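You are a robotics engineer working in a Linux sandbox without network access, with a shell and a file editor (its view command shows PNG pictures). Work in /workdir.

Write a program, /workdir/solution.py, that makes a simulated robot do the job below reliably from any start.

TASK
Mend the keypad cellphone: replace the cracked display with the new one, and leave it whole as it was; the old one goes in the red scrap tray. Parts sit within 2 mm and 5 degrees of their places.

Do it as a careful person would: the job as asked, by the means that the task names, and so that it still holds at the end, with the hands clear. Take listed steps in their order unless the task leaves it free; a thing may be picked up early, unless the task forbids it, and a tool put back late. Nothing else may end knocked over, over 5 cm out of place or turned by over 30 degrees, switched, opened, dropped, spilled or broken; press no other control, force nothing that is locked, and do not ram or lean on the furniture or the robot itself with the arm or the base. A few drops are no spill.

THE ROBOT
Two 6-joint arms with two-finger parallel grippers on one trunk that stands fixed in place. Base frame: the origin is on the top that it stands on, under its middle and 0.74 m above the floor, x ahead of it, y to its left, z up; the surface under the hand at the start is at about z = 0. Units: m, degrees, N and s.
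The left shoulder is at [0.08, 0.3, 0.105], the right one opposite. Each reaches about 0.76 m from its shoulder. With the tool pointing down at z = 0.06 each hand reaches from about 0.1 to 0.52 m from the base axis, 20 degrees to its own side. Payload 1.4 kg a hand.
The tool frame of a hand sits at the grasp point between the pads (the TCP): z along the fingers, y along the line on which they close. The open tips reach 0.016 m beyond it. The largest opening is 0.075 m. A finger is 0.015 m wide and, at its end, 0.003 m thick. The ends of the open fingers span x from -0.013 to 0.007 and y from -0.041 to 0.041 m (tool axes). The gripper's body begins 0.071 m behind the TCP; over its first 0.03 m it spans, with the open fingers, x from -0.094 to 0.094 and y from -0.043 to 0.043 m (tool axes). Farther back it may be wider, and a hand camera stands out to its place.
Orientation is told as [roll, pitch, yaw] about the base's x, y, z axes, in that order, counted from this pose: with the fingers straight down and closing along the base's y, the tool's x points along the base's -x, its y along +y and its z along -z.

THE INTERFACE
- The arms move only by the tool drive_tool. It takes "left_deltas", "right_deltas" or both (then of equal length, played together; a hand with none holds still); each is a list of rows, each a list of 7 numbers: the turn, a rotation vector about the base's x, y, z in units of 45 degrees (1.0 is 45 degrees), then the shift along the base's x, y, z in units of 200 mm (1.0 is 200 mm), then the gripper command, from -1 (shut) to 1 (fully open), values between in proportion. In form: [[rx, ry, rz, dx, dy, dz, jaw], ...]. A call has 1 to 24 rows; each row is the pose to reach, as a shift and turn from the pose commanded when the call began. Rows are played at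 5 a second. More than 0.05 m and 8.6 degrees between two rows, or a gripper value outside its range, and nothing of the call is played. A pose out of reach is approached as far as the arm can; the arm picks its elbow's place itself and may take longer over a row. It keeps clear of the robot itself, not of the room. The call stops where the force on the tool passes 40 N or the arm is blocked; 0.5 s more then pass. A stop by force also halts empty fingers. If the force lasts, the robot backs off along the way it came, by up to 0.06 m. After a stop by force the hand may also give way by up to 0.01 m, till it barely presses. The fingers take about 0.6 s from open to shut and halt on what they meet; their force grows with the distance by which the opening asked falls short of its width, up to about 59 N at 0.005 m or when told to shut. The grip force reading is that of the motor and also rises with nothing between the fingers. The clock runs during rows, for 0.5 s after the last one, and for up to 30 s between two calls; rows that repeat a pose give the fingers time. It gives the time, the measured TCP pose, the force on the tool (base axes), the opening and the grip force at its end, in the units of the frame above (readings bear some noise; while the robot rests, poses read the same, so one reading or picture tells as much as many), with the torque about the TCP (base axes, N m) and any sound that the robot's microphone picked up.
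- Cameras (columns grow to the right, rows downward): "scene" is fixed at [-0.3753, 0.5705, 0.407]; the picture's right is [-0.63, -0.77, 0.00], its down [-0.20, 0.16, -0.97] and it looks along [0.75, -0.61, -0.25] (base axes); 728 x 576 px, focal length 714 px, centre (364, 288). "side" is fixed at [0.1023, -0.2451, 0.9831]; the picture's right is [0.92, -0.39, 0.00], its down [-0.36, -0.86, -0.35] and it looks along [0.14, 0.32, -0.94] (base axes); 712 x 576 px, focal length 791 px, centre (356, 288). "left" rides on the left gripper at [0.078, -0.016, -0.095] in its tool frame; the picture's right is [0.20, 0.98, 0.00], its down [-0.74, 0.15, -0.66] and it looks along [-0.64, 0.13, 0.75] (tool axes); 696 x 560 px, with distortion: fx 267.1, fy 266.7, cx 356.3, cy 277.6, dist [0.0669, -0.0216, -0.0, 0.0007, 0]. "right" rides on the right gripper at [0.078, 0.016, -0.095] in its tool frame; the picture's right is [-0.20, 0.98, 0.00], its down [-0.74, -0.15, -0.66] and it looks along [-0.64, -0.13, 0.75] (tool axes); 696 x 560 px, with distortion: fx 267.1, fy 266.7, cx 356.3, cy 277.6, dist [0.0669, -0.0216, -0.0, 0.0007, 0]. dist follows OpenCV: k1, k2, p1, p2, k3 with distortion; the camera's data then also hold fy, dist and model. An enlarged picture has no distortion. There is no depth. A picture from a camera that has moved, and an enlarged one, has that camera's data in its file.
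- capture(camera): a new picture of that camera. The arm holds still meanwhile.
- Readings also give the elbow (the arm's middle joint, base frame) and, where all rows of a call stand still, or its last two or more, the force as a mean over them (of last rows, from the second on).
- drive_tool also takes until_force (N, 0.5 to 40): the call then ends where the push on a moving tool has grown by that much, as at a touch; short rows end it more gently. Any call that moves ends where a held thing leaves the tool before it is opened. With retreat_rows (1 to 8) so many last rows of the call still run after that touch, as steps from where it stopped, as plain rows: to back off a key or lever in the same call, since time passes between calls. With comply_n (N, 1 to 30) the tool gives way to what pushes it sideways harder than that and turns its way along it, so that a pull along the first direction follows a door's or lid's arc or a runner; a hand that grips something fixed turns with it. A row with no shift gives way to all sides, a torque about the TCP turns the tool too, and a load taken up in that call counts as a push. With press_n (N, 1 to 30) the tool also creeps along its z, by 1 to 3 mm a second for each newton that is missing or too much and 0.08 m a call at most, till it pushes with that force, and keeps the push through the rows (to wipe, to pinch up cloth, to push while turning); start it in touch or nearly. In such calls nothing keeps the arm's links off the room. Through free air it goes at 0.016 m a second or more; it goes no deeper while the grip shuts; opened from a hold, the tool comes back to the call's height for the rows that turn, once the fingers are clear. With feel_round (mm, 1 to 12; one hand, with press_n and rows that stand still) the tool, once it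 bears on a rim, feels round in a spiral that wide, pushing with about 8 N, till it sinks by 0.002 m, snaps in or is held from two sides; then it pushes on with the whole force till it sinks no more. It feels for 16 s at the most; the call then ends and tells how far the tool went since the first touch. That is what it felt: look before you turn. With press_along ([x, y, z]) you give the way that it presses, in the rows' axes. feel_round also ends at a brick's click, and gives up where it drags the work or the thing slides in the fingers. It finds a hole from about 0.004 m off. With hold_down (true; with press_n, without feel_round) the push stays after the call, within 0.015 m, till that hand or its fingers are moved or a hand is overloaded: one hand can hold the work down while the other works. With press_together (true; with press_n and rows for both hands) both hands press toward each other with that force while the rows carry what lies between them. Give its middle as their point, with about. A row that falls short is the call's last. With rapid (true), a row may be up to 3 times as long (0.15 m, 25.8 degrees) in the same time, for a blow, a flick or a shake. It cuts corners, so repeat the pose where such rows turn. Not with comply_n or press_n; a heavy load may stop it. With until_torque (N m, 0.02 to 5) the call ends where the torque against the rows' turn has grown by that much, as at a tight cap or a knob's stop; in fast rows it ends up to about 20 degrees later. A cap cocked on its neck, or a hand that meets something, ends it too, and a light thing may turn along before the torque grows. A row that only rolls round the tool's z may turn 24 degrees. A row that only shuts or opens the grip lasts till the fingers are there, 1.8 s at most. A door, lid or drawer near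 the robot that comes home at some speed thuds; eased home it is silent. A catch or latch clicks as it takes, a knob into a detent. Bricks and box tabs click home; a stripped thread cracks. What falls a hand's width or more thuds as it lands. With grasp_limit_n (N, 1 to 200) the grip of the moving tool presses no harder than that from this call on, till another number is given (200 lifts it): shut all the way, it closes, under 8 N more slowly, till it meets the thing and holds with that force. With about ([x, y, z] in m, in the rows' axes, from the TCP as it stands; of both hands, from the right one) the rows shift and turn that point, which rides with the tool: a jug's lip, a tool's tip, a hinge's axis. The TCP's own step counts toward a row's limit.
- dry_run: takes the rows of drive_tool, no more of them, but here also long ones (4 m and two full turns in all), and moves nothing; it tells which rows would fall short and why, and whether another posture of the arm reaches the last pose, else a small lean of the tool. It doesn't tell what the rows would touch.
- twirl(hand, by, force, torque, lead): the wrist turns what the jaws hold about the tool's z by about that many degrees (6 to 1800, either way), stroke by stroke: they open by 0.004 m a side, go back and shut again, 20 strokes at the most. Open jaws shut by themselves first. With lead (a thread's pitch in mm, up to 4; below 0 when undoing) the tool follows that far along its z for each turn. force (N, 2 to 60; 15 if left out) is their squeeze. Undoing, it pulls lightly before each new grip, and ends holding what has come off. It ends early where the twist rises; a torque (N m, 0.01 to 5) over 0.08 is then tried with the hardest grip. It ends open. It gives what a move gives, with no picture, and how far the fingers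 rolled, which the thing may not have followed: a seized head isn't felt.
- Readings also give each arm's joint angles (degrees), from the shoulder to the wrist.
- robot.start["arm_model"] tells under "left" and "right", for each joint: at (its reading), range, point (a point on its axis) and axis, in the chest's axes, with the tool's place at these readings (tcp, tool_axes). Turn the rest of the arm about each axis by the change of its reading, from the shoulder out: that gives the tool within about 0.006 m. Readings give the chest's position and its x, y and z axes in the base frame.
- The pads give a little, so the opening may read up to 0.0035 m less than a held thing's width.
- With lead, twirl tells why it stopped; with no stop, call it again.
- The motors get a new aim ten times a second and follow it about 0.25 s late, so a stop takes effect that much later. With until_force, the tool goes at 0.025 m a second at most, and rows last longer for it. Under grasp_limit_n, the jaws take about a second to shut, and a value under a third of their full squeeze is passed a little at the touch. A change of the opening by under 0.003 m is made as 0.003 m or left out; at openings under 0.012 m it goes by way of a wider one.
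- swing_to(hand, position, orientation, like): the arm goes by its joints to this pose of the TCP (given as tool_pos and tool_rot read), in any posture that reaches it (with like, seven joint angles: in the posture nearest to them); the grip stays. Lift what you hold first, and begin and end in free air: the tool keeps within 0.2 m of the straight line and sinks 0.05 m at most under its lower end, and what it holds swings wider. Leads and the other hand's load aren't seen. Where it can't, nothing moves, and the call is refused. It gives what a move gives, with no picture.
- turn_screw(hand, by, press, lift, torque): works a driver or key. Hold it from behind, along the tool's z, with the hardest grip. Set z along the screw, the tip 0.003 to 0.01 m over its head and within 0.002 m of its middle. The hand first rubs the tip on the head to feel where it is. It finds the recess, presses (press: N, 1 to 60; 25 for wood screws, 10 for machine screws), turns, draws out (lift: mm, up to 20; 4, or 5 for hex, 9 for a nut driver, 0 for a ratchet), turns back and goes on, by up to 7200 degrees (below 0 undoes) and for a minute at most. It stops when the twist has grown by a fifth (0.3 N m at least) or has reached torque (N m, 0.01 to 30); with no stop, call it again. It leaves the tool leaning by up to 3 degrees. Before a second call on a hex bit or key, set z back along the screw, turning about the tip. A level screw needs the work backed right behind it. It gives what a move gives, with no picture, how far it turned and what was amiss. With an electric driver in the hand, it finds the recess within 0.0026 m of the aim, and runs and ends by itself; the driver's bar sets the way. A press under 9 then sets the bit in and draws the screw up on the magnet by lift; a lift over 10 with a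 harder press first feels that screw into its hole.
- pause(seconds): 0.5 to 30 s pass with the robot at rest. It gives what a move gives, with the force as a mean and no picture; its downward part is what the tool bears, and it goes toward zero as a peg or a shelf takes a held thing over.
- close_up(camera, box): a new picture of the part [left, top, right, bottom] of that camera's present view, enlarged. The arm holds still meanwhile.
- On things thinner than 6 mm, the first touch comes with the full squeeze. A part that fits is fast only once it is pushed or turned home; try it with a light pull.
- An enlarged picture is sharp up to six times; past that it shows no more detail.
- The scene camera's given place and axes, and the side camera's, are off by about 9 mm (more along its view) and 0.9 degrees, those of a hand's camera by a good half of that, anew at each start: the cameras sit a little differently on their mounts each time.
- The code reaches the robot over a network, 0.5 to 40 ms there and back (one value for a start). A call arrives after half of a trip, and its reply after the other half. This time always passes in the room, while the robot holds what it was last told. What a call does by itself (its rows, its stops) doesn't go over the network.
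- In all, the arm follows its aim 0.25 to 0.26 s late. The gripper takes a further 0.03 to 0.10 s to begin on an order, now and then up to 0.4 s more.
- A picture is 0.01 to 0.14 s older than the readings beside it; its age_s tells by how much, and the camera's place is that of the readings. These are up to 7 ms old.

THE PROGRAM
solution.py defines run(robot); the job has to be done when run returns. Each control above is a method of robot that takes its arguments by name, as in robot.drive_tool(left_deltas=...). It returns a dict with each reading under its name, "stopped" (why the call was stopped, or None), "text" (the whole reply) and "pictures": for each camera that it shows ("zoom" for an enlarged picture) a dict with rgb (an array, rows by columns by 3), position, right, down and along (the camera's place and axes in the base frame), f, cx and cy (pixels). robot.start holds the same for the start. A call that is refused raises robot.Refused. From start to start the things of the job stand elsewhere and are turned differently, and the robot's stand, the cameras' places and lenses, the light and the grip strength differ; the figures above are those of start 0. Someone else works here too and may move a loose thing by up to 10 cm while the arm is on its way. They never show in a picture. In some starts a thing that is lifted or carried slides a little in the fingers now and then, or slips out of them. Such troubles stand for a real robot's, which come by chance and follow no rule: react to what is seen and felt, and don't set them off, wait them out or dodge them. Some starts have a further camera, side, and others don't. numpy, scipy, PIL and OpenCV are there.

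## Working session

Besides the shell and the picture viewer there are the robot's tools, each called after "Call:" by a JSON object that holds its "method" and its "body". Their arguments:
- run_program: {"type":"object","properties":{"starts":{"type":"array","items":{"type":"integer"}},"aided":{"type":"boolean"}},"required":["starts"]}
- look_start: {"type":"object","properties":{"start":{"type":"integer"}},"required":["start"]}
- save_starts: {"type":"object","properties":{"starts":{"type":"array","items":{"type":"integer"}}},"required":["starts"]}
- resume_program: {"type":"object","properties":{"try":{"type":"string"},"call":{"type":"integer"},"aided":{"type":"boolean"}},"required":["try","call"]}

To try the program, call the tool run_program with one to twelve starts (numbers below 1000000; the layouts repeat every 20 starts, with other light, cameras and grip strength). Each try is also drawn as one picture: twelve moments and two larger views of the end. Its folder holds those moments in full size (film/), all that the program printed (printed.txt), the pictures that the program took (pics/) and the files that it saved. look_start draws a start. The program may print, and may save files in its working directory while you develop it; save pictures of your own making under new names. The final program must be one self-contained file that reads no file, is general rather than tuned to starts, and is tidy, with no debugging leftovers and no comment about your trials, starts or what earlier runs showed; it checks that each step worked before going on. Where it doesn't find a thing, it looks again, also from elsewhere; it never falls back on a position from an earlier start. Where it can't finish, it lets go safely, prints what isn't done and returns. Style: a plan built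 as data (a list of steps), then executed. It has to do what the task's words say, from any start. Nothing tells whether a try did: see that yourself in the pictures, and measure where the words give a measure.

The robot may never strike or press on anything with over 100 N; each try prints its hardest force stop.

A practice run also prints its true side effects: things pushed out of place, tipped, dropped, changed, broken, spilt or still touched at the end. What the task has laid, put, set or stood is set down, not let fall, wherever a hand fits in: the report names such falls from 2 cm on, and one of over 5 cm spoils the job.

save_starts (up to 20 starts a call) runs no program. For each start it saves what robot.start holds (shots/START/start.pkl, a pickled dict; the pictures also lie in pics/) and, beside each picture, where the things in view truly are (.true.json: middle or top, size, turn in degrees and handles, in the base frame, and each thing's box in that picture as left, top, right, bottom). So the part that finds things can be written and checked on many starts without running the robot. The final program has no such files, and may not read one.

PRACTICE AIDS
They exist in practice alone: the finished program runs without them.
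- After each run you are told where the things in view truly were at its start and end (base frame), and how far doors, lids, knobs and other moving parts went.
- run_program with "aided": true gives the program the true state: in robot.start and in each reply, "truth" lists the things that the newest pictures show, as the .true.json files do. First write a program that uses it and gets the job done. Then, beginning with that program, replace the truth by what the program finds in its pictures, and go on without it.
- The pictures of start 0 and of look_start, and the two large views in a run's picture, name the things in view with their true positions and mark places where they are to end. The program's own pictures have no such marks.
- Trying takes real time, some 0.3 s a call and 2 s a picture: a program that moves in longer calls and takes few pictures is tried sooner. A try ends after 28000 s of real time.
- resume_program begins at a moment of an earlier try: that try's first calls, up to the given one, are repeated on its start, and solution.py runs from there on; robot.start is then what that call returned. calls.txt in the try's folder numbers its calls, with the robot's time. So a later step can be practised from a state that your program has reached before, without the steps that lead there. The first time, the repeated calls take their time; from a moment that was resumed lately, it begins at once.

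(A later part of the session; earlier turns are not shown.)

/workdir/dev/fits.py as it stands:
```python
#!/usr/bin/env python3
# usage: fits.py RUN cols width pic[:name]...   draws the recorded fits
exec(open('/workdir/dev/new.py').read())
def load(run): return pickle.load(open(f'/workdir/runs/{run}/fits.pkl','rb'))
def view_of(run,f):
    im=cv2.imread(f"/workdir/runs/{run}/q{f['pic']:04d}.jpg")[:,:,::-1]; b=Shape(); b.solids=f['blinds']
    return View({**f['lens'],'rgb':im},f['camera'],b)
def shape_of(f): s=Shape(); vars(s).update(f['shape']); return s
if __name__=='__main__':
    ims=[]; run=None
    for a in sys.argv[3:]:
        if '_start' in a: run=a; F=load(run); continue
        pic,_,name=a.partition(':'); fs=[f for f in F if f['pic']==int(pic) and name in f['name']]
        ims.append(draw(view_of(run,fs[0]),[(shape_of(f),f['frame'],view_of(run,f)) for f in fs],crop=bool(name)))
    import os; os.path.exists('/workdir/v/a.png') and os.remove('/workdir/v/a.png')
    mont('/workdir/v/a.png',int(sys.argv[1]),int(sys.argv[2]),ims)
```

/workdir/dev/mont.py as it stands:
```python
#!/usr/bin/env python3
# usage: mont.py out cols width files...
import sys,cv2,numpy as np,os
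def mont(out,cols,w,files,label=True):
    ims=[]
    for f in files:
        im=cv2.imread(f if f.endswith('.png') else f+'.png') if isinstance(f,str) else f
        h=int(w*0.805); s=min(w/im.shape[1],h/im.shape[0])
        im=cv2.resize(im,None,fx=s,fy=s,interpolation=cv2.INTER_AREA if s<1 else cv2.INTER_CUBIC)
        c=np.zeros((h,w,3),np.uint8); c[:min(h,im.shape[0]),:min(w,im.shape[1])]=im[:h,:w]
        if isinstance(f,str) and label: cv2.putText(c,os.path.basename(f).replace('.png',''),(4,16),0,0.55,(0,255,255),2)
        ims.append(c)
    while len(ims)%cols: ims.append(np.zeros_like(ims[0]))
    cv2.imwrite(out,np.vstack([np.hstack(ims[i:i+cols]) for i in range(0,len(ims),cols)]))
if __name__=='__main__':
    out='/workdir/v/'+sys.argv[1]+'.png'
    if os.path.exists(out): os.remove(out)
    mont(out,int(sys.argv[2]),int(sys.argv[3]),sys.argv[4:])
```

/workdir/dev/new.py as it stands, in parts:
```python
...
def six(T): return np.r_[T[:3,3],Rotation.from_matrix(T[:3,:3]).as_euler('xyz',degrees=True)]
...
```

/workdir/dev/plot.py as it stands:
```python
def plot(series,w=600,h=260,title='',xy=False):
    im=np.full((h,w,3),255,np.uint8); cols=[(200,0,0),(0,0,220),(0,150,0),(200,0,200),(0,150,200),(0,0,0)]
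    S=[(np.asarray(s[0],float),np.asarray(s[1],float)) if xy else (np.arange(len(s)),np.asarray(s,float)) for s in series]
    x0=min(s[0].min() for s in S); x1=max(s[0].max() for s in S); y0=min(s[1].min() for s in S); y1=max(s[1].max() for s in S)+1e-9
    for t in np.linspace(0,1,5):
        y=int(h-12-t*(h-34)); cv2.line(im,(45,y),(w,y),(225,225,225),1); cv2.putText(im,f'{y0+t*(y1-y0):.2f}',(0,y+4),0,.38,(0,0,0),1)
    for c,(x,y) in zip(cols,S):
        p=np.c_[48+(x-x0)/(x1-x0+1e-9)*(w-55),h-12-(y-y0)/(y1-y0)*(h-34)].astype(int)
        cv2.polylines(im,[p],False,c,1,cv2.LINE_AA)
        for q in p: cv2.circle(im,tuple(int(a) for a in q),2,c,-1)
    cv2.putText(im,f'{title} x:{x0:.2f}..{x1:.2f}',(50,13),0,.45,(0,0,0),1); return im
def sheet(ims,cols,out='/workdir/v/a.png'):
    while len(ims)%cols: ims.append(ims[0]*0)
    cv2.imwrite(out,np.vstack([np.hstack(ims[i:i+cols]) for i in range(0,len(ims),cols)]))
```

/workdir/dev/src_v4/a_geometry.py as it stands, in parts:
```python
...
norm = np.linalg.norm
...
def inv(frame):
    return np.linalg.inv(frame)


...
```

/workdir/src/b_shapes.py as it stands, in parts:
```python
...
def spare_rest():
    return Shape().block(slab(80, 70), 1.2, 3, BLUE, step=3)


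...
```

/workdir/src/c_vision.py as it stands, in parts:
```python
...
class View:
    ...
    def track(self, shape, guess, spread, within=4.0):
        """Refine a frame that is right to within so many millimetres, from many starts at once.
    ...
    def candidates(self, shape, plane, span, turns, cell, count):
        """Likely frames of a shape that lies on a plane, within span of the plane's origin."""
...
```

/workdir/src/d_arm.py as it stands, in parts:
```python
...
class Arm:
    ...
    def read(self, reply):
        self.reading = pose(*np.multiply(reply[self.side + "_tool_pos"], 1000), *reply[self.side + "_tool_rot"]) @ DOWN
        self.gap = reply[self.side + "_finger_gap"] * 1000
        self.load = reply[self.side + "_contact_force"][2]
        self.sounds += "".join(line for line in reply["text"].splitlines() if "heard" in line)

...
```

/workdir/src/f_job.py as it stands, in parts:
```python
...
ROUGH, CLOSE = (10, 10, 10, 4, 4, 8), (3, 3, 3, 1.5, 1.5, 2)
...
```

```bash
cd /workdir && awk '$1>=174 && $1<=237' runs/024_start46/log.txt | cut -c1-210 | grep -v '^ *[0-9]* truth'; cat runs/024_start46/printed.txt | cut -c1-400 | tail -30
```

```text
 174   search q174 cracked display 0.98/185 moved [51.71 0.03 29.21 -0.39 0.37 1.10] at [291.60 -71.50 31.34 -0.07 0.08 -88.81] 0.4s
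 175    r 5x[0.81 -53.42 -0.29 -0.42 -0.09 0.81]  T [290.42 -74.71 77.79 0.49 0.75 90.13] F [2.4, 4.5, 0.6] gap 41.0  
 176    r 5x[1.23 3.16 -13.05 0.78 -0.47 1.08]  T [291.22 -71.31 67.49 -0.15 -0.21 91.27] F [2.0, 2.2, 0.6] gap 41.0  
 177   search q177 cracked display 0.96/162 moved [0.74 1.52 0.32 0.60 0.01 0.07] at [293.14 -72.22 31.66 0.53 0.10 -88.74] 0.3s
 178    r 10x[1.52 -0.73 -12.35 -0.07 -0.33 -0.02]  T [293.62 -71.01 55.79 -0.42 -0.74 91.44] F [-1.1, -0.8, 0.4] gap 41.0  
 179   track q179 cracked display 0.96/191 moved [0.31 0.09 -0.45 0.07 -0.03 -0.01] at [293.24 -72.52 31.21 0.60 0.07 -88.74] 0.0s
 180    r 10x[-0.41 -1.35 -0.82 -0.60 -0.12 -0.16]  T [292.82 -71.31 55.49 -0.71 -0.05 91.68] F [-0.8, -1.6, 1.3] gap 41.0  
 181   track q181 cracked display 0.99/191 moved [-0.53 -0.54 -0.15 -0.14 -0.06 -0.02] at [292.69 -72.00 31.06 0.46 0.01 -88.76] 0.0s
 182    r 10x[-0.14 -0.48 -6.88 -0.01 0.20 -0.35]  T [292.72 -72.41 48.69 -0.61 0.05 91.59] F [-1.2, -0.1, 1.1] gap 41.0  
 183   track q183 cracked display 0.94/191 moved [0.46 0.32 0.08 0.06 -0.05 -0.10] at [293.02 -72.45 31.15 0.52 -0.04 -88.86] 0.0s
 184    r 3x[0.00 0.00 -0.00 0.00 0.00 0.00] {'grasp_limit_n': 20} T [292.62 -72.51 48.19 -0.61 -0.05 91.58] F [2.2, 3.6, 5.3] gap 34.0  
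 185    r 7x[-0.88 -1.22 16.00 0.00 0.00 0.00]  T [293.42 -72.41 58.49 -0.60 0.15 91.59] F [0.1, 1.1, -2.3] gap 34.0  
 186   search q186 cracked display 0.99/155 moved [-0.04 -0.13 0.35 0.18 0.10 0.18] at [293.69 -72.37 41.79 0.70 -0.13 -88.66] 0.1s
 186 HOLD cracked display [0.07 -0.07 -0.70 0.02 -0.14 -179.75] tilt [0.57 5.16 0.00] shift [3.62 -90.11 31.29]
 186 -- lay_on right scrap tray t=301.7
 187    r 5x[0.00 0.00 7.51 0.00 0.00 -0.00]  T [293.32 -73.61 66.89 -0.51 0.25 91.50] F [-0.1, 1.0, -1.3] gap 34.0  
 188    r 9x[122.24 -66.85 -0.89 -1.06 -0.42 -0.53]  T [414.82 -139.01 69.49 -0.16 -0.09 90.29] F [-3.6, -1.7, 0.2] gap 34.0  
 189   search q189 cracked display 0.82/155 moved [0.10 -0.07 0.39 -0.34 -0.94 0.14] at [414.88 -139.00 53.19 -0.09 -0.84 -89.82] 0.1s
 189   search q189 scrap tray 0.26/102 moved [25.06 -16.64 -0.78 -12.05 -0.84 -1.51] at [399.32 -165.65 -0.78 -12.04 -0.84 -90.78] 0.2s
 189 !! Lost('the scrap tray is not where it was')
 189 == recover  t=305.9
 189 -- find_again scrap tray t=305.9
 189 -- find scrap tray   t=305.9
 190    r 11x[-130.94 -94.90 91.80 -2.83 4.56 5.07]  T [285.82 -234.61 161.49 4.47 2.46 95.42] F [0.0, -0.4, -1.4] gap 34.0  
 191   search q191 scrap tray 0.28/148 moved [72.68 131.00 4.66 -0.01 8.34 -1.82] at [148.54 -174.62 4.66 -0.01 8.34 93.59] 0.5s
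 192   search q192 scrap tray 0.27/148 moved [6.59 -1.71 4.04 -0.62 -3.27 -1.18] at [149.80 -167.42 7.70 -0.80 5.07 92.42] 0.4s
 193    r 8x[43.49 -106.99 -0.20 0.44 0.25 -24.93]  T [327.62 -343.41 162.19 4.41 2.06 71.59] F [0.5, -0.3, 1.2] gap 34.0  
 194   search q194 scrap tray 0.62/66 moved [-114.35 -2.02 10.04 13.49 0.11 -71.26] at [293.42 -452.54 10.04 13.49 0.11 0.33] 0.4s
 195   search q195 scrap tray 0.62/64 moved [1.04 2.79 11.19 1.11 -11.12 2.55] at [294.48 -452.43 21.57 14.86 -11.29 0.18] 0.3s
 196    r 13x[-130.42 187.90 -0.90 0.06 0.42 48.87]  T [198.72 -155.21 158.79 5.23 1.94 119.47] F [3.1, 2.8, 0.7] gap 34.0  
 197   search q197 scrap tray 0.30/138 moved [-18.87 68.14 6.26 -0.73 -11.91 -29.99] at [148.68 -205.17 6.26 -0.73 -11.91 89.48] 0.5s
 198   search q198 scrap tray 0.30/137 moved [3.63 -1.23 7.97 -0.72 -10.46 -1.40] at [149.83 -203.28 14.82 -1.18 -22.38 88.14] 0.3s
 199    r 18x[130.90 -281.89 2.50 -0.26 -0.51 -69.40]  T [329.82 -437.71 162.19 4.50 1.78 51.17] F [-3.3, -0.1, -2.5] gap 34.0  
 200    l 5x[2.37 -22.17 -3.70 0.33 0.38 -5.30]  T [327.60 322.80 129.57 -3.16 3.57 -54.89] F [-1.6, 0.6, 0.1] gap 47.2  
 201   search q201 scrap tray 0.43/148 moved [-22.40 74.26 0.48 0.89 1.50 54.79] at [375.47 383.83 0.48 0.89 1.50 -0.10] 0.5s
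 202   search q202 scrap tray 0.43/148 moved [0.90 -0.20 -0.26 -0.20 1.09 -0.13] at [376.36 383.64 0.19 0.69 2.59 -0.22] 0.4s
 203    l 9x[-22.80 -137.01 -1.30 0.16 -0.16 -30.20]  T [304.30 188.40 126.37 -3.41 3.83 -85.21] F [3.4, -1.5, 1.0] gap 47.2  
 204   search q204 scrap tray 0.39/132 moved [-15.24 -146.44 -3.75 3.54 -0.29 -5.36] at [157.10 191.35 -3.75 3.54 -0.29 -90.57] 0.5s
 205   search q205 scrap tray 0.41/123 moved [-1.90 1.19 1.53 1.45 0.48 -0.21] at [158.21 193.24 -2.15 4.99 0.20 -90.75] 0.4s
 206    l 9x[-89.33 -109.67 1.90 -0.27 -0.36 -29.90]  T [214.50 78.80 126.07 -3.08 3.65 -115.30] F [1.7, -2.1, 0.4] gap 47.2  
 207   search q207 scrap tray 0.39/108 moved [116.34 -17.85 7.75 -9.12 0.17 24.55] at [148.65 -18.76 7.75 -9.12 0.17 -90.74] 0.5s
 208   search q208 scrap tray 0.44/93 moved [1.22 -0.04 10.96 -0.36 -14.28 -0.08] at [150.33 -20.04 18.57 -9.76 -13.93 -88.51] 0.3s
 209    l 7x[-84.52 -39.70 2.20 -0.06 -0.08 -19.80]  T [130.70 39.60 128.07 -2.58 3.75 -135.00] F [0.5, -3.4, 2.0] gap 47.2  
 210   search q210 scrap tray 0.32/130 moved [36.11 45.61 10.81 -12.18 -6.48 43.91] at [137.41 -18.18 10.81 -12.18 -6.48 -91.09] 0.5s
 211   search q211 scrap tray 0.32/130 moved [-0.94 -1.89 6.77 1.49 -0.63 -0.17] at [137.03 -16.45 17.68 -10.69 -7.13 -91.13] 0.4s
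 212    l 24x[150.57 415.17 0.20 -0.20 0.44 109.90]  T [282.40 455.10 131.47 -2.54 4.21 -26.13] F [2.7, 0.7, 1.0] gap 47.2  
 213    l 2x[0.00 0.00 0.00 0.00 0.00 0.00]  T [282.40 455.00 131.37 -2.53 4.21 -26.13] F [2.5, 1.2, 0.5] gap 47.2  
 214   search q214 scrap tray 0.66/112 moved [119.94 -23.60 2.93 0.90 -0.29 115.85] at [379.69 380.99 2.93 0.90 -0.29 89.73] 0.5s
 215   search q215 scrap tray 0.61/112 moved [-2.57 -9.08 -11.00 -7.13 0.43 -0.29] at [388.58 378.44 -8.22 -6.23 0.15 89.45] 0.4s
 216    l 8x[-87.30 78.73 -3.10 -0.63 -0.48 26.00]  T [193.20 531.80 128.27 -3.28 3.85 -0.01] F [1.8, 3.3, 1.2] gap 47.2  
 217   search q217 scrap tray 0.56/99 moved [119.12 -116.90 -12.81 2.55 5.33 85.76] at [312.31 414.89 -12.81 2.55 5.33 85.75] 0.4s
 218   search q218 scrap tray 0.48/105 moved [-4.23 -1.62 -1.15 1.20 4.68 -176.65] at [313.55 410.46 -13.64 -1.65 -0.50 -91.12] 0.3s
 219    r 6x[2.87 71.03 -0.90 -0.01 0.36 13.90]  T [333.52 -365.31 161.09 4.73 1.93 64.77] F [1.4, 0.1, 1.0] gap 34.0  
 220   search q220 scrap tray 0.55/73 moved [-101.50 7.77 6.24 12.96 0.09 -64.21] at [283.23 -453.82 6.24 12.96 0.09 0.56] 0.4s
 221   search q221 scrap tray 0.56/72 moved [1.03 1.80 11.39 1.32 -11.00 1.56] at [284.29 -454.60 17.75 14.53 -10.98 -0.42] 0.3s
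 222    r 8x[-35.97 110.10 0.20 -0.20 0.04 25.30]  T [294.72 -255.01 159.19 5.32 2.17 89.39] F [0.2, -0.3, -1.0] gap 34.0  
 223   search q223 scrap tray 1.00/146 moved [85.56 -194.14 27.51 -0.07 0.19 1.10] at [489.76 -171.52 27.51 -0.07 0.19 90.49] 0.3s
 224   search q224 scrap tray 0.94/146 moved [-1.24 1.30 1.29 0.28 -0.15 0.06] at [488.47 -172.76 28.80 0.21 0.04 90.55] 0.2s
 224 == discard cracked display t=348.4
 224 -- lay_on right scrap tray t=348.4
 225    r 13x[194.13 82.09 -63.63 2.69 -5.51 1.39]  T [489.72 -171.41 69.73 -0.64 -1.33 90.62] F [-6.2, -3.3, -1.6] gap 34.0  
 226   search q226 cracked display 0.85/154 moved [0.65 -0.12 0.84 0.48 0.61 -0.49] at [489.80 -171.70 54.26 0.87 1.02 -89.99] 0.1s
 226   search q226 scrap tray 0.99/126 moved [4.63 0.92 5.02 1.70 -0.70 -0.93] at [489.91 -177.29 5.02 1.70 -0.70 -90.37] 0.1s
 227    r 5x[-1.83 -5.33 1.25 -1.07 -1.30 -1.00]  T [486.22 -177.81 60.45 0.56 -0.51 90.59] F [6.3, 3.5, 0.6] gap 34.0  
 228    r 5x[1.67 1.07 -10.15 0.52 -0.79 -0.86]  T [488.62 -176.91 52.55 -0.15 -0.86 90.05] F [3.5, 2.6, 0.7] gap 34.0  
 229   search q229 cracked display 0.96/155 moved [-0.21 0.04 -0.41 -0.10 0.04 0.27] at [488.61 -177.12 36.68 0.29 0.57 -90.28] 0.1s
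 229   search q229 scrap tray 0.91/120 moved [-0.54 -0.08 0.83 1.24 0.39 0.05] at [487.90 -175.95 0.83 1.24 0.39 -90.37] 0.1s
 230    r 5x[-1.75 0.99 -23.83 -0.15 -0.95 -0.13]  T [487.52 -176.81 28.90 0.28 -0.31 89.56] F [3.7, 3.1, 0.6] gap 34.0  
 231    r 20x[0.00 0.00 -25.00 0.00 0.00 0.00] {'until_force': 5} T [485.72 -177.61 20.50 -0.02 -0.30 89.56] F [4.9, 3.1, 3.6] gap 34.0 stopped in row 9 (right hand): the force on the tool changed by as much as
 232    r 20x[0.00 0.00 -25.00 0.00 0.00 0.00] {'until_force': 5} T [488.02 -175.81 22.30 -0.52 -0.59 89.52] F [-6.0, -3.3, -0.8] gap 34.0 stopped in row 2 (right hand): the force on the tool changed by as much
 233    r 2x[0.00 0.00 2.00 0.00 0.00 0.00]  T [487.12 -176.31 22.00 -0.42 -0.38 89.45] F [-0.9, -0.7, -0.6] gap 34.0  
 234    r 3x[0.00 0.00 0.00 0.00 0.00 0.00]  T [489.62 -176.11 24.30 -0.72 -0.68 89.31] F [-5.5, -3.8, -0.1] gap 47.2  
 235    r 7x[-1.34 -0.67 18.00 0.00 0.00 0.00]  T [486.82 -176.41 37.80 -0.42 -0.48 89.44] F [0.2, -0.6, -2.2] gap 47.2  
 236   search q236 cracked display 1.00/162 moved [-0.93 -0.05 -1.70 -2.59 0.27 0.30] at [487.16 -175.72 4.43 -2.02 0.37 -90.58] 0.3s
 236 == put_in new display t=365.2
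 236 -- pick_up new display left t=365.2
 236 -- grasp left new display new display t=365.2
 237    r 5x[-0.00 0.00 42.20 0.00 -0.00 0.00]  T [488.22 -176.71 85.40 -0.82 -0.68 89.31] F [-6.2, -4.0, -2.8] gap 47.2  
37 put_aside back cover  !! the phone is not where it was
189 discard cracked display !! the scrap tray is not where it was
The new display is in, the phone is whole again, and the cracked display lies in the scrap tray.
calls 417 t 660.5 cpu 66
```

View /workdir/runs/024_start46/film.png

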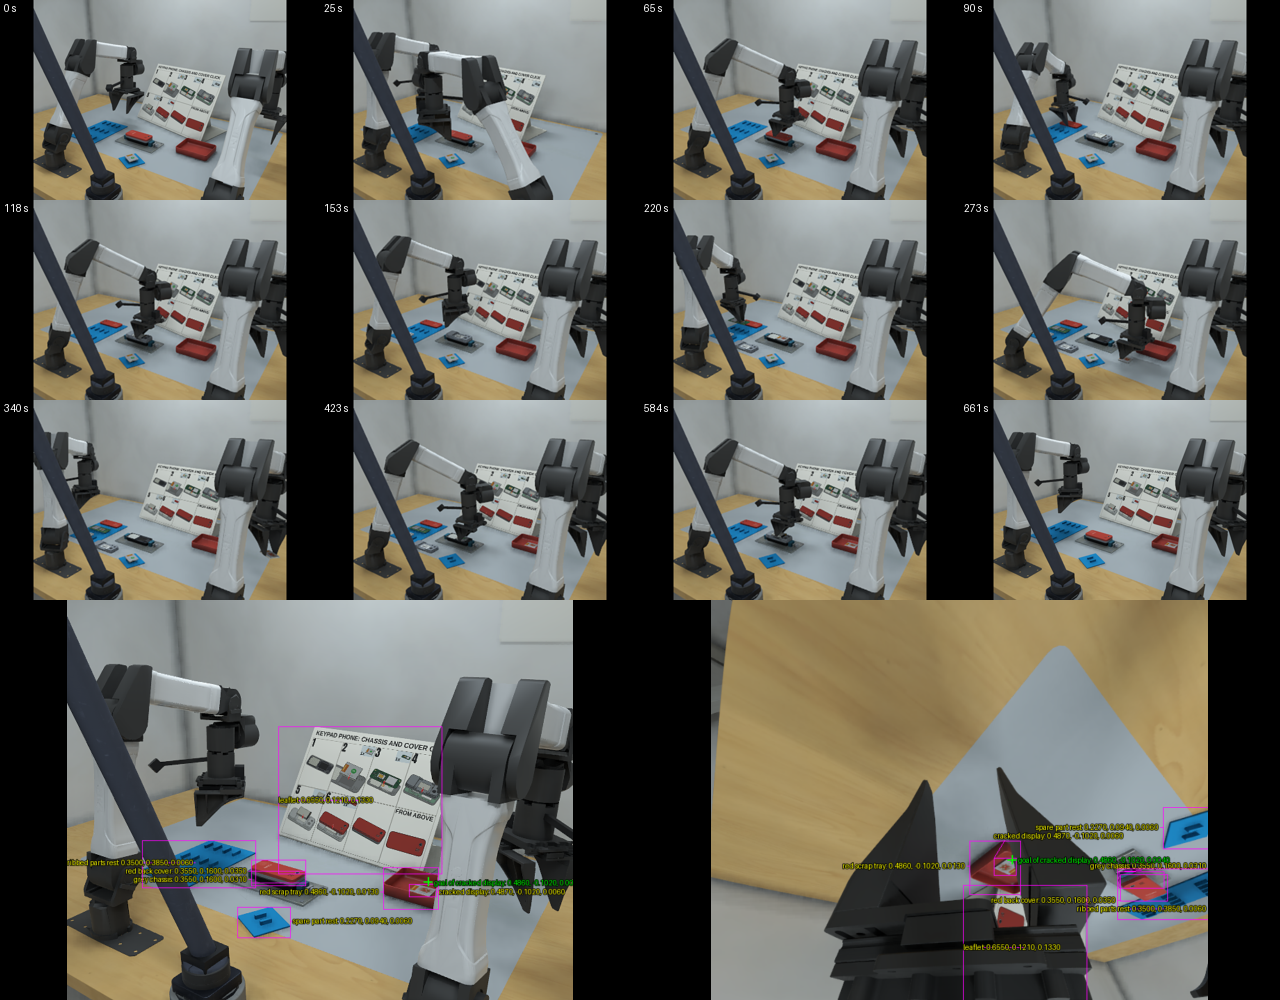

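```bash
cd /workdir && cat dev/new.py | head -40; python3 - <<'E'
import glob,re,numpy as np
for d in sorted(glob.glob('runs/02[0-4]_start*')):
    try: L=open(d+'/log.txt').read()
    except: continue
    sh=[np.array(m.split(),float) for m in re.findall(r'HOLD.*shift \[(.*?)\]',L)]
    if not sh: continue
    l=[s[2] for s in sh if s[0]==0 and s[1]==0]; r=[s for s in sh if s[0]!=0 or s[1]!=0]
    st=re.findall(r"search q\d+ spare part's rest ([\d.]+)/(\d+) moved \[(.*?)\] at \[(.*?)\]",L)
    print(d[5:], f'L z {min(l):.1f}..{max(l):.1f}' if l else '', 'R',r[0].round(0) if r else '', '|',' '.join(f"{a}/{b}z{float(c.split()[2]):.0f}" for a,b,_,c in st[-4:]))
E
```

```text
import sys,pickle,glob,json,time; sys.path.insert(0,'/workdir/dev')
for f in sorted(glob.glob('/workdir/src/[a-y]_*.py')): exec(open(f).read())
from mont import mont
exec(open('/workdir/dev/plot.py').read())
np.set_printoptions(precision=2,suppress=True,linewidth=220)
def six(T): return np.r_[T[:3,3],Rotation.from_matrix(T[:3,:3]).as_euler('xyz',degrees=True)]
def gam(im,g=0.6): return (255*(im/255.)**g).astype(np.uint8)
def rgbof(v): return np.clip(v.image-12,0,255).astype(np.uint8)
def draw(v,items,up=2,g=0.7,crop=True):
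    im=cv2.resize(gam(rgbof(v),g)[:,:,::-1],None,fx=up,fy=up,interpolation=cv2.INTER_CUBIC); allp=[]
    for it in items:
        m,T=it[:2]; u=it[2] if len(it)>2 else v; i=u.visible(m,T)
        if len(i)==0: continue
        uv=u.project(apply(T,m.points[i])); tg,n,w=edges1(u,m,T,i,2); allp+=list(uv)
        for p,ww,t in zip(uv,w,tg): cv2.circle(im,tuple(np.round(((p+.5)*up-.5)*16).astype(int)),20,(0,255,0) if ww>0 and norm(t-p)<.9 else (255,0,255),-1,cv2.LINE_AA,4)
    if crop and allp:
        a=np.maximum((np.min(allp,0)-12)*up,0).astype(int); b=((np.max(allp,0)+12)*up).astype(int); im=im[a[1]:b[1],a[0]:b[0]]
    return im
def rectify(v,T,z,xr,yr,ppm=6,grid=10):
    X,Y=np.meshgrid(np.arange(xr[0],xr[1],1/ppm),np.arange(yr[1],yr[0],-1/ppm)); im=gam(v.sample(rgbof(v),v.project(apply(T,np.stack([X,Y,X*0+z],-1)))),.6)[:,:,::-1].copy(); o=im.copy()
    for x in range(int(np.ceil(xr[0]/grid))*grid,int(xr[1])+1,grid):
        u=int(round((x-xr[0])*ppm)); cv2.line(o,(u,0),(u,im.shape[0]),(0,255,255),1); cv2.putText(im,str(x),(u+2,12),0,0.4,(0,255,255),1)
    for y in range(int(np.ceil(yr[0]/grid))*grid,int(yr[1])+1,grid):
        u=int(round((yr[1]-y)*ppm)); cv2.line(o,(0,u),(im.shape[1],u),(0,255,255),1); cv2.putText(im,str(y),(2,u-2),0,0.4,(0,255,255),1)
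    return cv2.addWeighted(im,0.75,o,0.25,0)

def edges1(v,m,T,i,reach):
    n,p,w=v.edges(m,T,i,reach); k=np.arange(len(i)),(w*np.exp(-.5*(p/(.8*reach))**2)).argmax(1)
    return v.project(apply(T,m.points[i]))+p[k][:,None]*n,n,w[k]
020_start20 L z -3.0..-2.5 R [-9. -7.  1.] | 1.00/100z3 1.00/100z5 1.00/100z1 1.00/100z1
020_start21 L z -0.1..0.8 R  | 1.00/56z-3 1.00/56z-5 0.65/100z16 0.65/100z27
020_start22 L z -3.5..0.6 R [31. 24.  0.] | 1.00/100z-3 1.00/100z-1 1.00/100z1 1.00/100z2
020_start23 L z -2.0..-1.4 R [ 4.  3. -1.] | 1.00/100z1 1.00/100z5 1.00/100z2 1.00/100z2
020_start24 L z -0.6..-0.1 R [-19.  13.   0.] | 0.95/74z2 1.00/75z1 1.00/100z1 1.00/100z3
020_start25 L z -2.1..-1.6 R [ -7. -18.  -1.] | 0.88/100z-3 1.00/100z-1 1.00/100z2 1.00/100z-0
020_start28 L z -3.2..-2.4 R [-26.   7.  -1.] | 1.00/54z-2 1.00/55z1 1.00/100z3 1.00/100z0
020_start33 L z -1.2..-0.7 R [ -0. -10.  -5.] | 1.00/100z1 1.00/100z5 1.00/100z3 1.00/100z1
020_start34 L z -0.4..0.1 R [  6. -29.  -3.] | 0.90/62z-3 0.85/62z-4 1.00/100z-7 1.00/100z-0
020_start35 L z 0.4..1.5 R [-3.  4. -1.] | 1.00/100z2 1.00/100z7 1.00/100z2 1.00/100z-2
020_start38 L z -6.8..-6.0 R [-1. 11.  1.] | 0.89/100z-3 1.00/100z-1 1.00/100z4 1.00/100z5
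020_start39 L z -2.4..-2.0 R  | 1.00/66z-5 1.00/65z1 1.00/100z2 1.00/100z-3
021_start39 L z -2.9..-1.9 R [ -0. -34.   2.] | 
023_start28 L z -3.6..-2.5 R [-26.   7.  -0.] | 1.00/52z-4 1.00/52z-1 1.00/100z3 1.00/100z-1
023_start33 L z -1.2..-0.8 R [  1. -11.  -5.] | 1.00/100z1 1.00/100z5 1.00/100z3 1.00/100z1
023_start35 L z 0.9..1.6 R [-4.  4. -2.] | 1.00/100z2 1.00/100z6 1.00/100z3 1.00/100z-1
023_start39 L z -3.0..-1.9 R [ -0. -34.   2.] | 0.97/67z-6 1.00/65z1 1.00/100z1 1.00/100z-3
023_start48 L z -3.5..-2.9 R [-24.   8.  -1.] | 1.00/58z-1 1.00/58z3 1.00/100z4 1.00/100z0
023_start54 L z -0.6..1.3 R [  5. -29.  -2.] | 0.88/58z-4 0.86/58z-4 1.00/100z11 1.00/100z-1
024_start40 L z -3.5..-2.5 R [-9. -6.  0.] | 1.00/100z4 1.00/100z5 1.00/100z1 1.00/100z3
024_start41 L z -0.6..1.4 R  | 0.97/63z-3 0.98/63z-5 0.65/100z19 0.65/100z28
024_start42 L z -3.6..0.3 R [31. 24.  0.] | 1.00/100z-2 1.00/100z-1 1.00/100z2 1.00/100z2
024_start43 L z -2.1..-1.5 R [ 4.  3. -2.] | 1.00/100z3 1.00/100z4 1.00/100z2 1.00/100z4
024_start44 L z -1.1..-0.1 R [-18.  14.  -0.] | 0.90/96z-0 1.00/94z2 1.00/100z2 1.00/100z4
024_start45 L z -3.3..-1.8 R [ -7. -16.  -3.] | 1.00/100z-1 1.00/100z-0 1.00/100z3 1.00/100z2
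024_start46 L z -3.1..-1.7 R [  4. -90.  31.] | 0.90/82z-23 0.83/81z-20 0.73/100z-8 0.73/100z-34
024_start47 L z -2.2..-0.9 R [ -6. -16.  -4.] | 0.92/100z1 1.00/100z1 1.00/100z5 1.00/100z5
024_start49 L z -1.0..-0.7 R [  3. -15.  -7.] | 0.91/100z4 1.00/100z5 1.00/100z5 1.00/100z-1
024_start50 L z -1.9..-1.1 R [  4. -18.   1.] | 1.00/100z1 1.00/100z2 1.00/100z0 1.00/100z4
024_start51 L z -1.2..0.1 R [3. 0. 0.] | 1.00/73z-1 1.00/74z-0 1.00/100z2 1.00/94z1
024_start52 L z -2.2..-1.2 R [ 5.  2. -3.] | 0.89/61z1 0.89/62z0 1.00/100z7 1.00/100z5
```

```bash
cd /workdir && export OMP_NUM_THREADS=1 OPENBLAS_NUM_THREADS=1 && cat > /tmp/t1.py <<'E'
import sys; sys.argv=['x']
exec(open('/workdir/dev/fits.py').read().split("if __name__")[0])
sh=spare_rest()
for run in ('024_start46','024_start41'):
    for f in load(run):
        if 'spare' not in f['name'] or f['share']<0.6: continue
        v=view_of(run,f); span=f['args'][0]; plane=f['guess']; cell=np.clip(span/40,1.5,3)
        print(run,f['pic'],'span',span,'was',f['share'],f['count'],six(f['frame']))
        for fr in v.candidates(sh,plane,span,np.arange(-90,90,5),cell,4):
            t=v.track(sh,fr,ROUGH,2.5*cell); print('    cand',six(fr)[[0,1,2,5]],'->',round(t.share,2),t.count,six(t.frame))
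E
python3 /tmp/t1.py
```

```text
024_start46 19 span 200 was 0.9024390243902439 82 [205.99 138.52 -23.27   3.4   -3.11 -28.35]
    cand [207.37 124.53   0.    69.48] -> 0.88 76 [211.9  118.61  -0.51  -0.07  -0.66  64.13]
    cand [205.64 113.85   0.   154.48] -> 0.77 75 [212.92 115.33  -4.94   1.51  -1.5  155.55]
    cand [209.61 112.37   0.    64.48] -> 0.88 75 [212.02 117.88   0.24  -0.39  -0.71  64.01]
    cand [207.37 124.53   0.    89.48] -> 0.87 76 [211.85 118.62  -0.56  -0.1   -0.56  64.17]
024_start46 20 span 15 was 0.8271604938271605 81 [206.48 134.09 -19.82  -3.27   3.28 151.51]
    cand [205.99 138.52 -23.27 -28.35] -> 0.81 81 [206.59 133.68 -19.5    3.18  -3.21 -28.42]
    cand [ 204.25  147.96  -23.15 -118.16] -> 0.68 82 [ 205.45  137.2   -15.32    5.26    4.98 -119.67]
    cand [202.93 148.67 -23.23  56.83] -> 0.65 82 [204.65 139.69 -17.29  -5.85  -5.48  59.94]
    cand [203.16 133.24 -23.62 -28.35] -> 0.8 81 [206.5  133.97 -19.73   3.25  -3.26 -28.47]
024_start46 22 span 40 was 0.73 100 [196.63 131.23  -7.66   4.31  -2.55 154.16]
    cand [187.49 110.68   0.   151.49] -> 0.73 100 [187.44 111.92  -5.63   3.99  -2.13 154.07]
    cand [196.8  127.81   0.   151.49] -> 0.73 100 [196.63 131.21  -7.6    4.36  -2.51 154.17]
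    cand [196.46 117.76   0.    61.49] -> 1.0 100 [196.62 111.43  24.82   2.5    4.28  64.31]
    cand [189.87 121.34   0.    61.49] -> 1.0 100 [196.63 111.42  24.82   2.51   4.3   64.32]
024_start46 34 span 80 was 0.73 100 [205.75  48.86 -34.46   1.14  -2.02 153.02]
    cand [213.1   79.4    0.    64.38] -> 1.0 100 [212.36  77.93  -2.83   2.     1.48  63.02]
    cand [ 213.1    79.4     0.   -120.62] -> 1.0 100 [ 212.36   77.95   -2.78   -2.05   -1.5  -116.98]
    cand [ 209.64   72.18    0.01 -120.62] -> 1.0 100 [ 212.36   77.92   -2.84   -1.99   -1.49 -116.98]
    cand [209.64  72.18   0.01  69.38] -> 1.0 100 [212.36  77.93  -2.8    2.04   1.49  63.02]
024_start41 15 span 200 was 0.9682539682539683 63 [121.58  18.32  -3.36   3.15  -4.54 -30.64]
    cand [122.19  19.44   0.    69.69] -> 0.98 60 [125.31  20.2   -1.51   0.94  -1.25  62.36]
    cand [119.16  13.46   0.   149.69] -> 0.95 63 [121.45  18.55  -3.53  -3.3    4.62 149.33]
    cand [116.13   7.47   0.   129.69] -> 0.97 62 [124.83  14.2    0.67  -3.5    5.29 148.9 ]
    cand [314.21  21.4    0.     4.69] -> 0.46 100 [316.67  19.39  -2.26   0.38  -1.05  -0.  ]
024_start41 16 span 15 was 0.9841269841269841 63 [120.34  19.37  -5.31   2.35  -3.74 -30.12]
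    cand [119.53  17.79  -3.56 -30.64] -> 0.98 63 [120.03  19.78  -5.69   2.32  -3.67 -30.09]
    cand [ 118.17   27.3    -3.63 -120.39] -> 0.74 62 [ 118.25   26.19   -4.95    4.76    2.72 -120.47]
    cand [124.68  14.74  -3.09 -30.64] -> 0.98 63 [122.04  17.22  -3.18   2.51  -4.14 -30.36]
    cand [122.56  22.96  -3.23 -25.63] -> 0.98 63 [120.07  19.73  -5.65   2.33  -3.67 -30.09]
024_start41 18 span 40 was 0.65 100 [120.38  17.94  18.62  -2.54   1.65 -27.94]
    cand [ 124.72   19.4     0.   -120.01] -> 1.0 100 [ 123.14   20.94   -7.82   -1.85   -3.94 -117.71]
    cand [124.72  19.4    0.    54.99] -> 1.0 100 [123.13  20.94  -7.83   1.88   3.94  62.29]
    cand [ 121.72   14.2     0.   -120.01] -> 1.0 100 [ 123.13   20.94   -7.85   -1.86   -3.94 -117.7 ]
    cand [121.72  14.2    0.    54.99] -> 1.0 100 [123.13  20.95  -7.86   1.87   3.91  62.29]
024_start41 30 span 80 was 0.65 100 [128.39  26.29  27.64  -0.92   0.02 -31.66]
    cand [133.77  17.62  18.    57.13] -> 1.0 100 [132.77  12.82   0.53  -0.09   0.6   58.42]
    cand [ 133.77   17.62   18.   -117.86] -> 1.0 100 [ 132.76   12.82    0.53    0.13   -0.62 -121.58]
    cand [129.41  22.2   18.09 -32.93] -> 0.65 100 [128.39  26.34  27.75  -0.86   0.08 -31.66]
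    cand [140.84  13.88  17.77 -32.93] -> 0.65 100 [144.17  16.49  27.3   -1.3   -0.31 -31.49]
```

```bash
cd /workdir && export OMP_NUM_THREADS=1 OPENBLAS_NUM_THREADS=1 && cat > /tmp/t2.py <<'E'
import sys; sys.argv=['x']
exec(open('/workdir/dev/fits.py').read().split("if __name__")[0])
import collections
D=collections.defaultdict(list)
for d in sorted(glob.glob('/workdir/runs/02[34]_start*')):
    run=d.split('/')[-1]
    for f in load(run):
        if f['name'] not in ("spare part's rest",'scrap tray','ribbed rest','phone') or f['share']<(0.6 if f['name']=='phone' else 0.72): continue
        tool=min(f['tools'],key=lambda t:norm(t[:3,3]-f['camera'][:3,3]))
        dz=(inv(f['frame'])@tool)[2,3]-tool[2,3]; tilt=np.degrees(np.arccos(f['frame'][2,2]))
        D[f['name'],f['step'].split()[0]=='survey'].append((round(dz,1),round(tilt,1),run[4:],f['pic'],round(f['share'],2),f['count']))
for k,v in D.items():
    a=np.array([x[:2] for x in v]); print(k,len(v),'dz pct',np.percentile(abs(a[:,0]),[50,90,99]),'tilt',np.percentile(a[:,1],[50,90,99]))
    print('    ',[(float(x[0]),float(x[1]),*x[2:4],float(x[4]),x[5]) for x in sorted(v,key=lambda x:-abs(x[0]))[:7]])
E
python3 /tmp/t2.py
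```

```text
('scrap tray', True) 36 dz pct [3.1  7.3  9.49] tilt [2.45 5.35 6.  ]
     [(9.7, 5.2, 'start54', 7, 1.0, 88), (9.1, 2.7, 'start39', 7, 1.0, 96), (7.9, 1.8, 'start35', 7, 1.0, 93), (7.5, 6.0, 'start48', 7, 1.0, 97), (-7.1, 5.0, 'start28', 7, 1.0, 59), (7.1, 2.4, 'start40', 7, 1.0, 69), (6.2, 6.0, 'start48', 8, 0.93, 97)]
("spare part's rest", True) 72 dz pct [ 2.6   8.81 29.84] tilt [0.7  2.2  5.15]
     [(34.6, 2.3, 'start46', 34, 0.73, 100), (27.9, 4.6, 'start46', 19, 0.9, 82), (23.6, 4.6, 'start46', 20, 0.83, 81), (12.7, 2.2, 'start39', 13, 0.97, 67), (-12.6, 5.5, 'start41', 15, 0.97, 63), (-11.4, 0.7, 'start54', 13, 1.0, 100), (11.2, 2.5, 'start28', 13, 1.0, 52)]
('ribbed rest', True) 36 dz pct [1.   2.45 4.22] tilt [2.05 4.85 8.5 ]
     [(4.4, 2.7, 'start35', 23, 0.96, 219), (3.9, 2.8, 'start35', 24, 0.96, 223), (2.6, 2.0, 'start51', 17, 0.97, 248), (2.5, 2.0, 'start51', 16, 0.94, 248), (2.4, 8.5, 'start42', 16, 0.89, 246), (2.4, 8.5, 'start42', 17, 0.95, 246), (1.9, 2.7, 'start54', 16, 0.95, 242)]
('phone', True) 34 dz pct [1.5  5.46 9.01] tilt [0.75 2.69 4.43]
     [(-9.6, 0.6, 'start45', 22, 0.68, 348), (-7.8, 1.7, 'start46', 29, 0.63, 336), (-7.5, 1.4, 'start50', 22, 0.69, 520), (-5.7, 2.2, 'start51', 22, 0.63, 623), (-4.9, 0.9, 'start28', 24, 0.69, 545), (-4.6, 1.0, 'start48', 25, 0.75, 544), (-4.4, 2.9, 'start47', 22, 0.66, 658)]
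('phone', False) 1119 dz pct [0.3 1.  3.3] tilt [0.1  0.5  1.86]
     [(-34.1, 0.3, 'start46', 39, 0.69, 645), (-34.1, 0.1, 'start46', 40, 0.74, 645), (-6.1, 2.1, 'start43', 66, 0.73, 717), (-5.2, 1.5, 'start43', 165, 0.92, 745), (-4.5, 1.6, 'start28', 67, 0.76, 712), (-4.3, 0.5, 'start39', 33, 0.87, 514), (4.2, 0.6, 'start39', 135, 0.96, 755)]
('ribbed rest', False) 77 dz pct [0.5  2.94 5.1 ] tilt [0.3  1.54 2.57]
     [(5.4, 1.8, 'start43', 52, 0.97, 184), (-5.0, 0.5, 'start39', 121, 0.75, 199), (-4.9, 0.2, 'start39', 73, 0.77, 201), (-4.3, 0.2, 'start39', 46, 0.96, 159), (4.0, 0.5, 'start42', 44, 0.9, 178), (4.0, 1.5, 'start43', 151, 0.77, 193), (3.1, 0.5, 'start42', 72, 0.75, 202)]
('scrap tray', False) 37 dz pct [ 0.9   4.16 28.84] tilt [1.   1.64 3.26]
     [(-29.6, 0.2, 'start46', 224, 0.94, 146), (-27.5, 0.2, 'start46', 223, 1.0, 146), (-5.0, 1.8, 'start46', 226, 0.99, 126), (4.4, 3.0, 'start35', 205, 0.96, 112), (4.0, 1.6, 'start33', 178, 0.99, 123), (-4.0, 1.1, 'start50', 176, 0.99, 121), (3.5, 1.4, 'start49', 187, 0.98, 126)]
```

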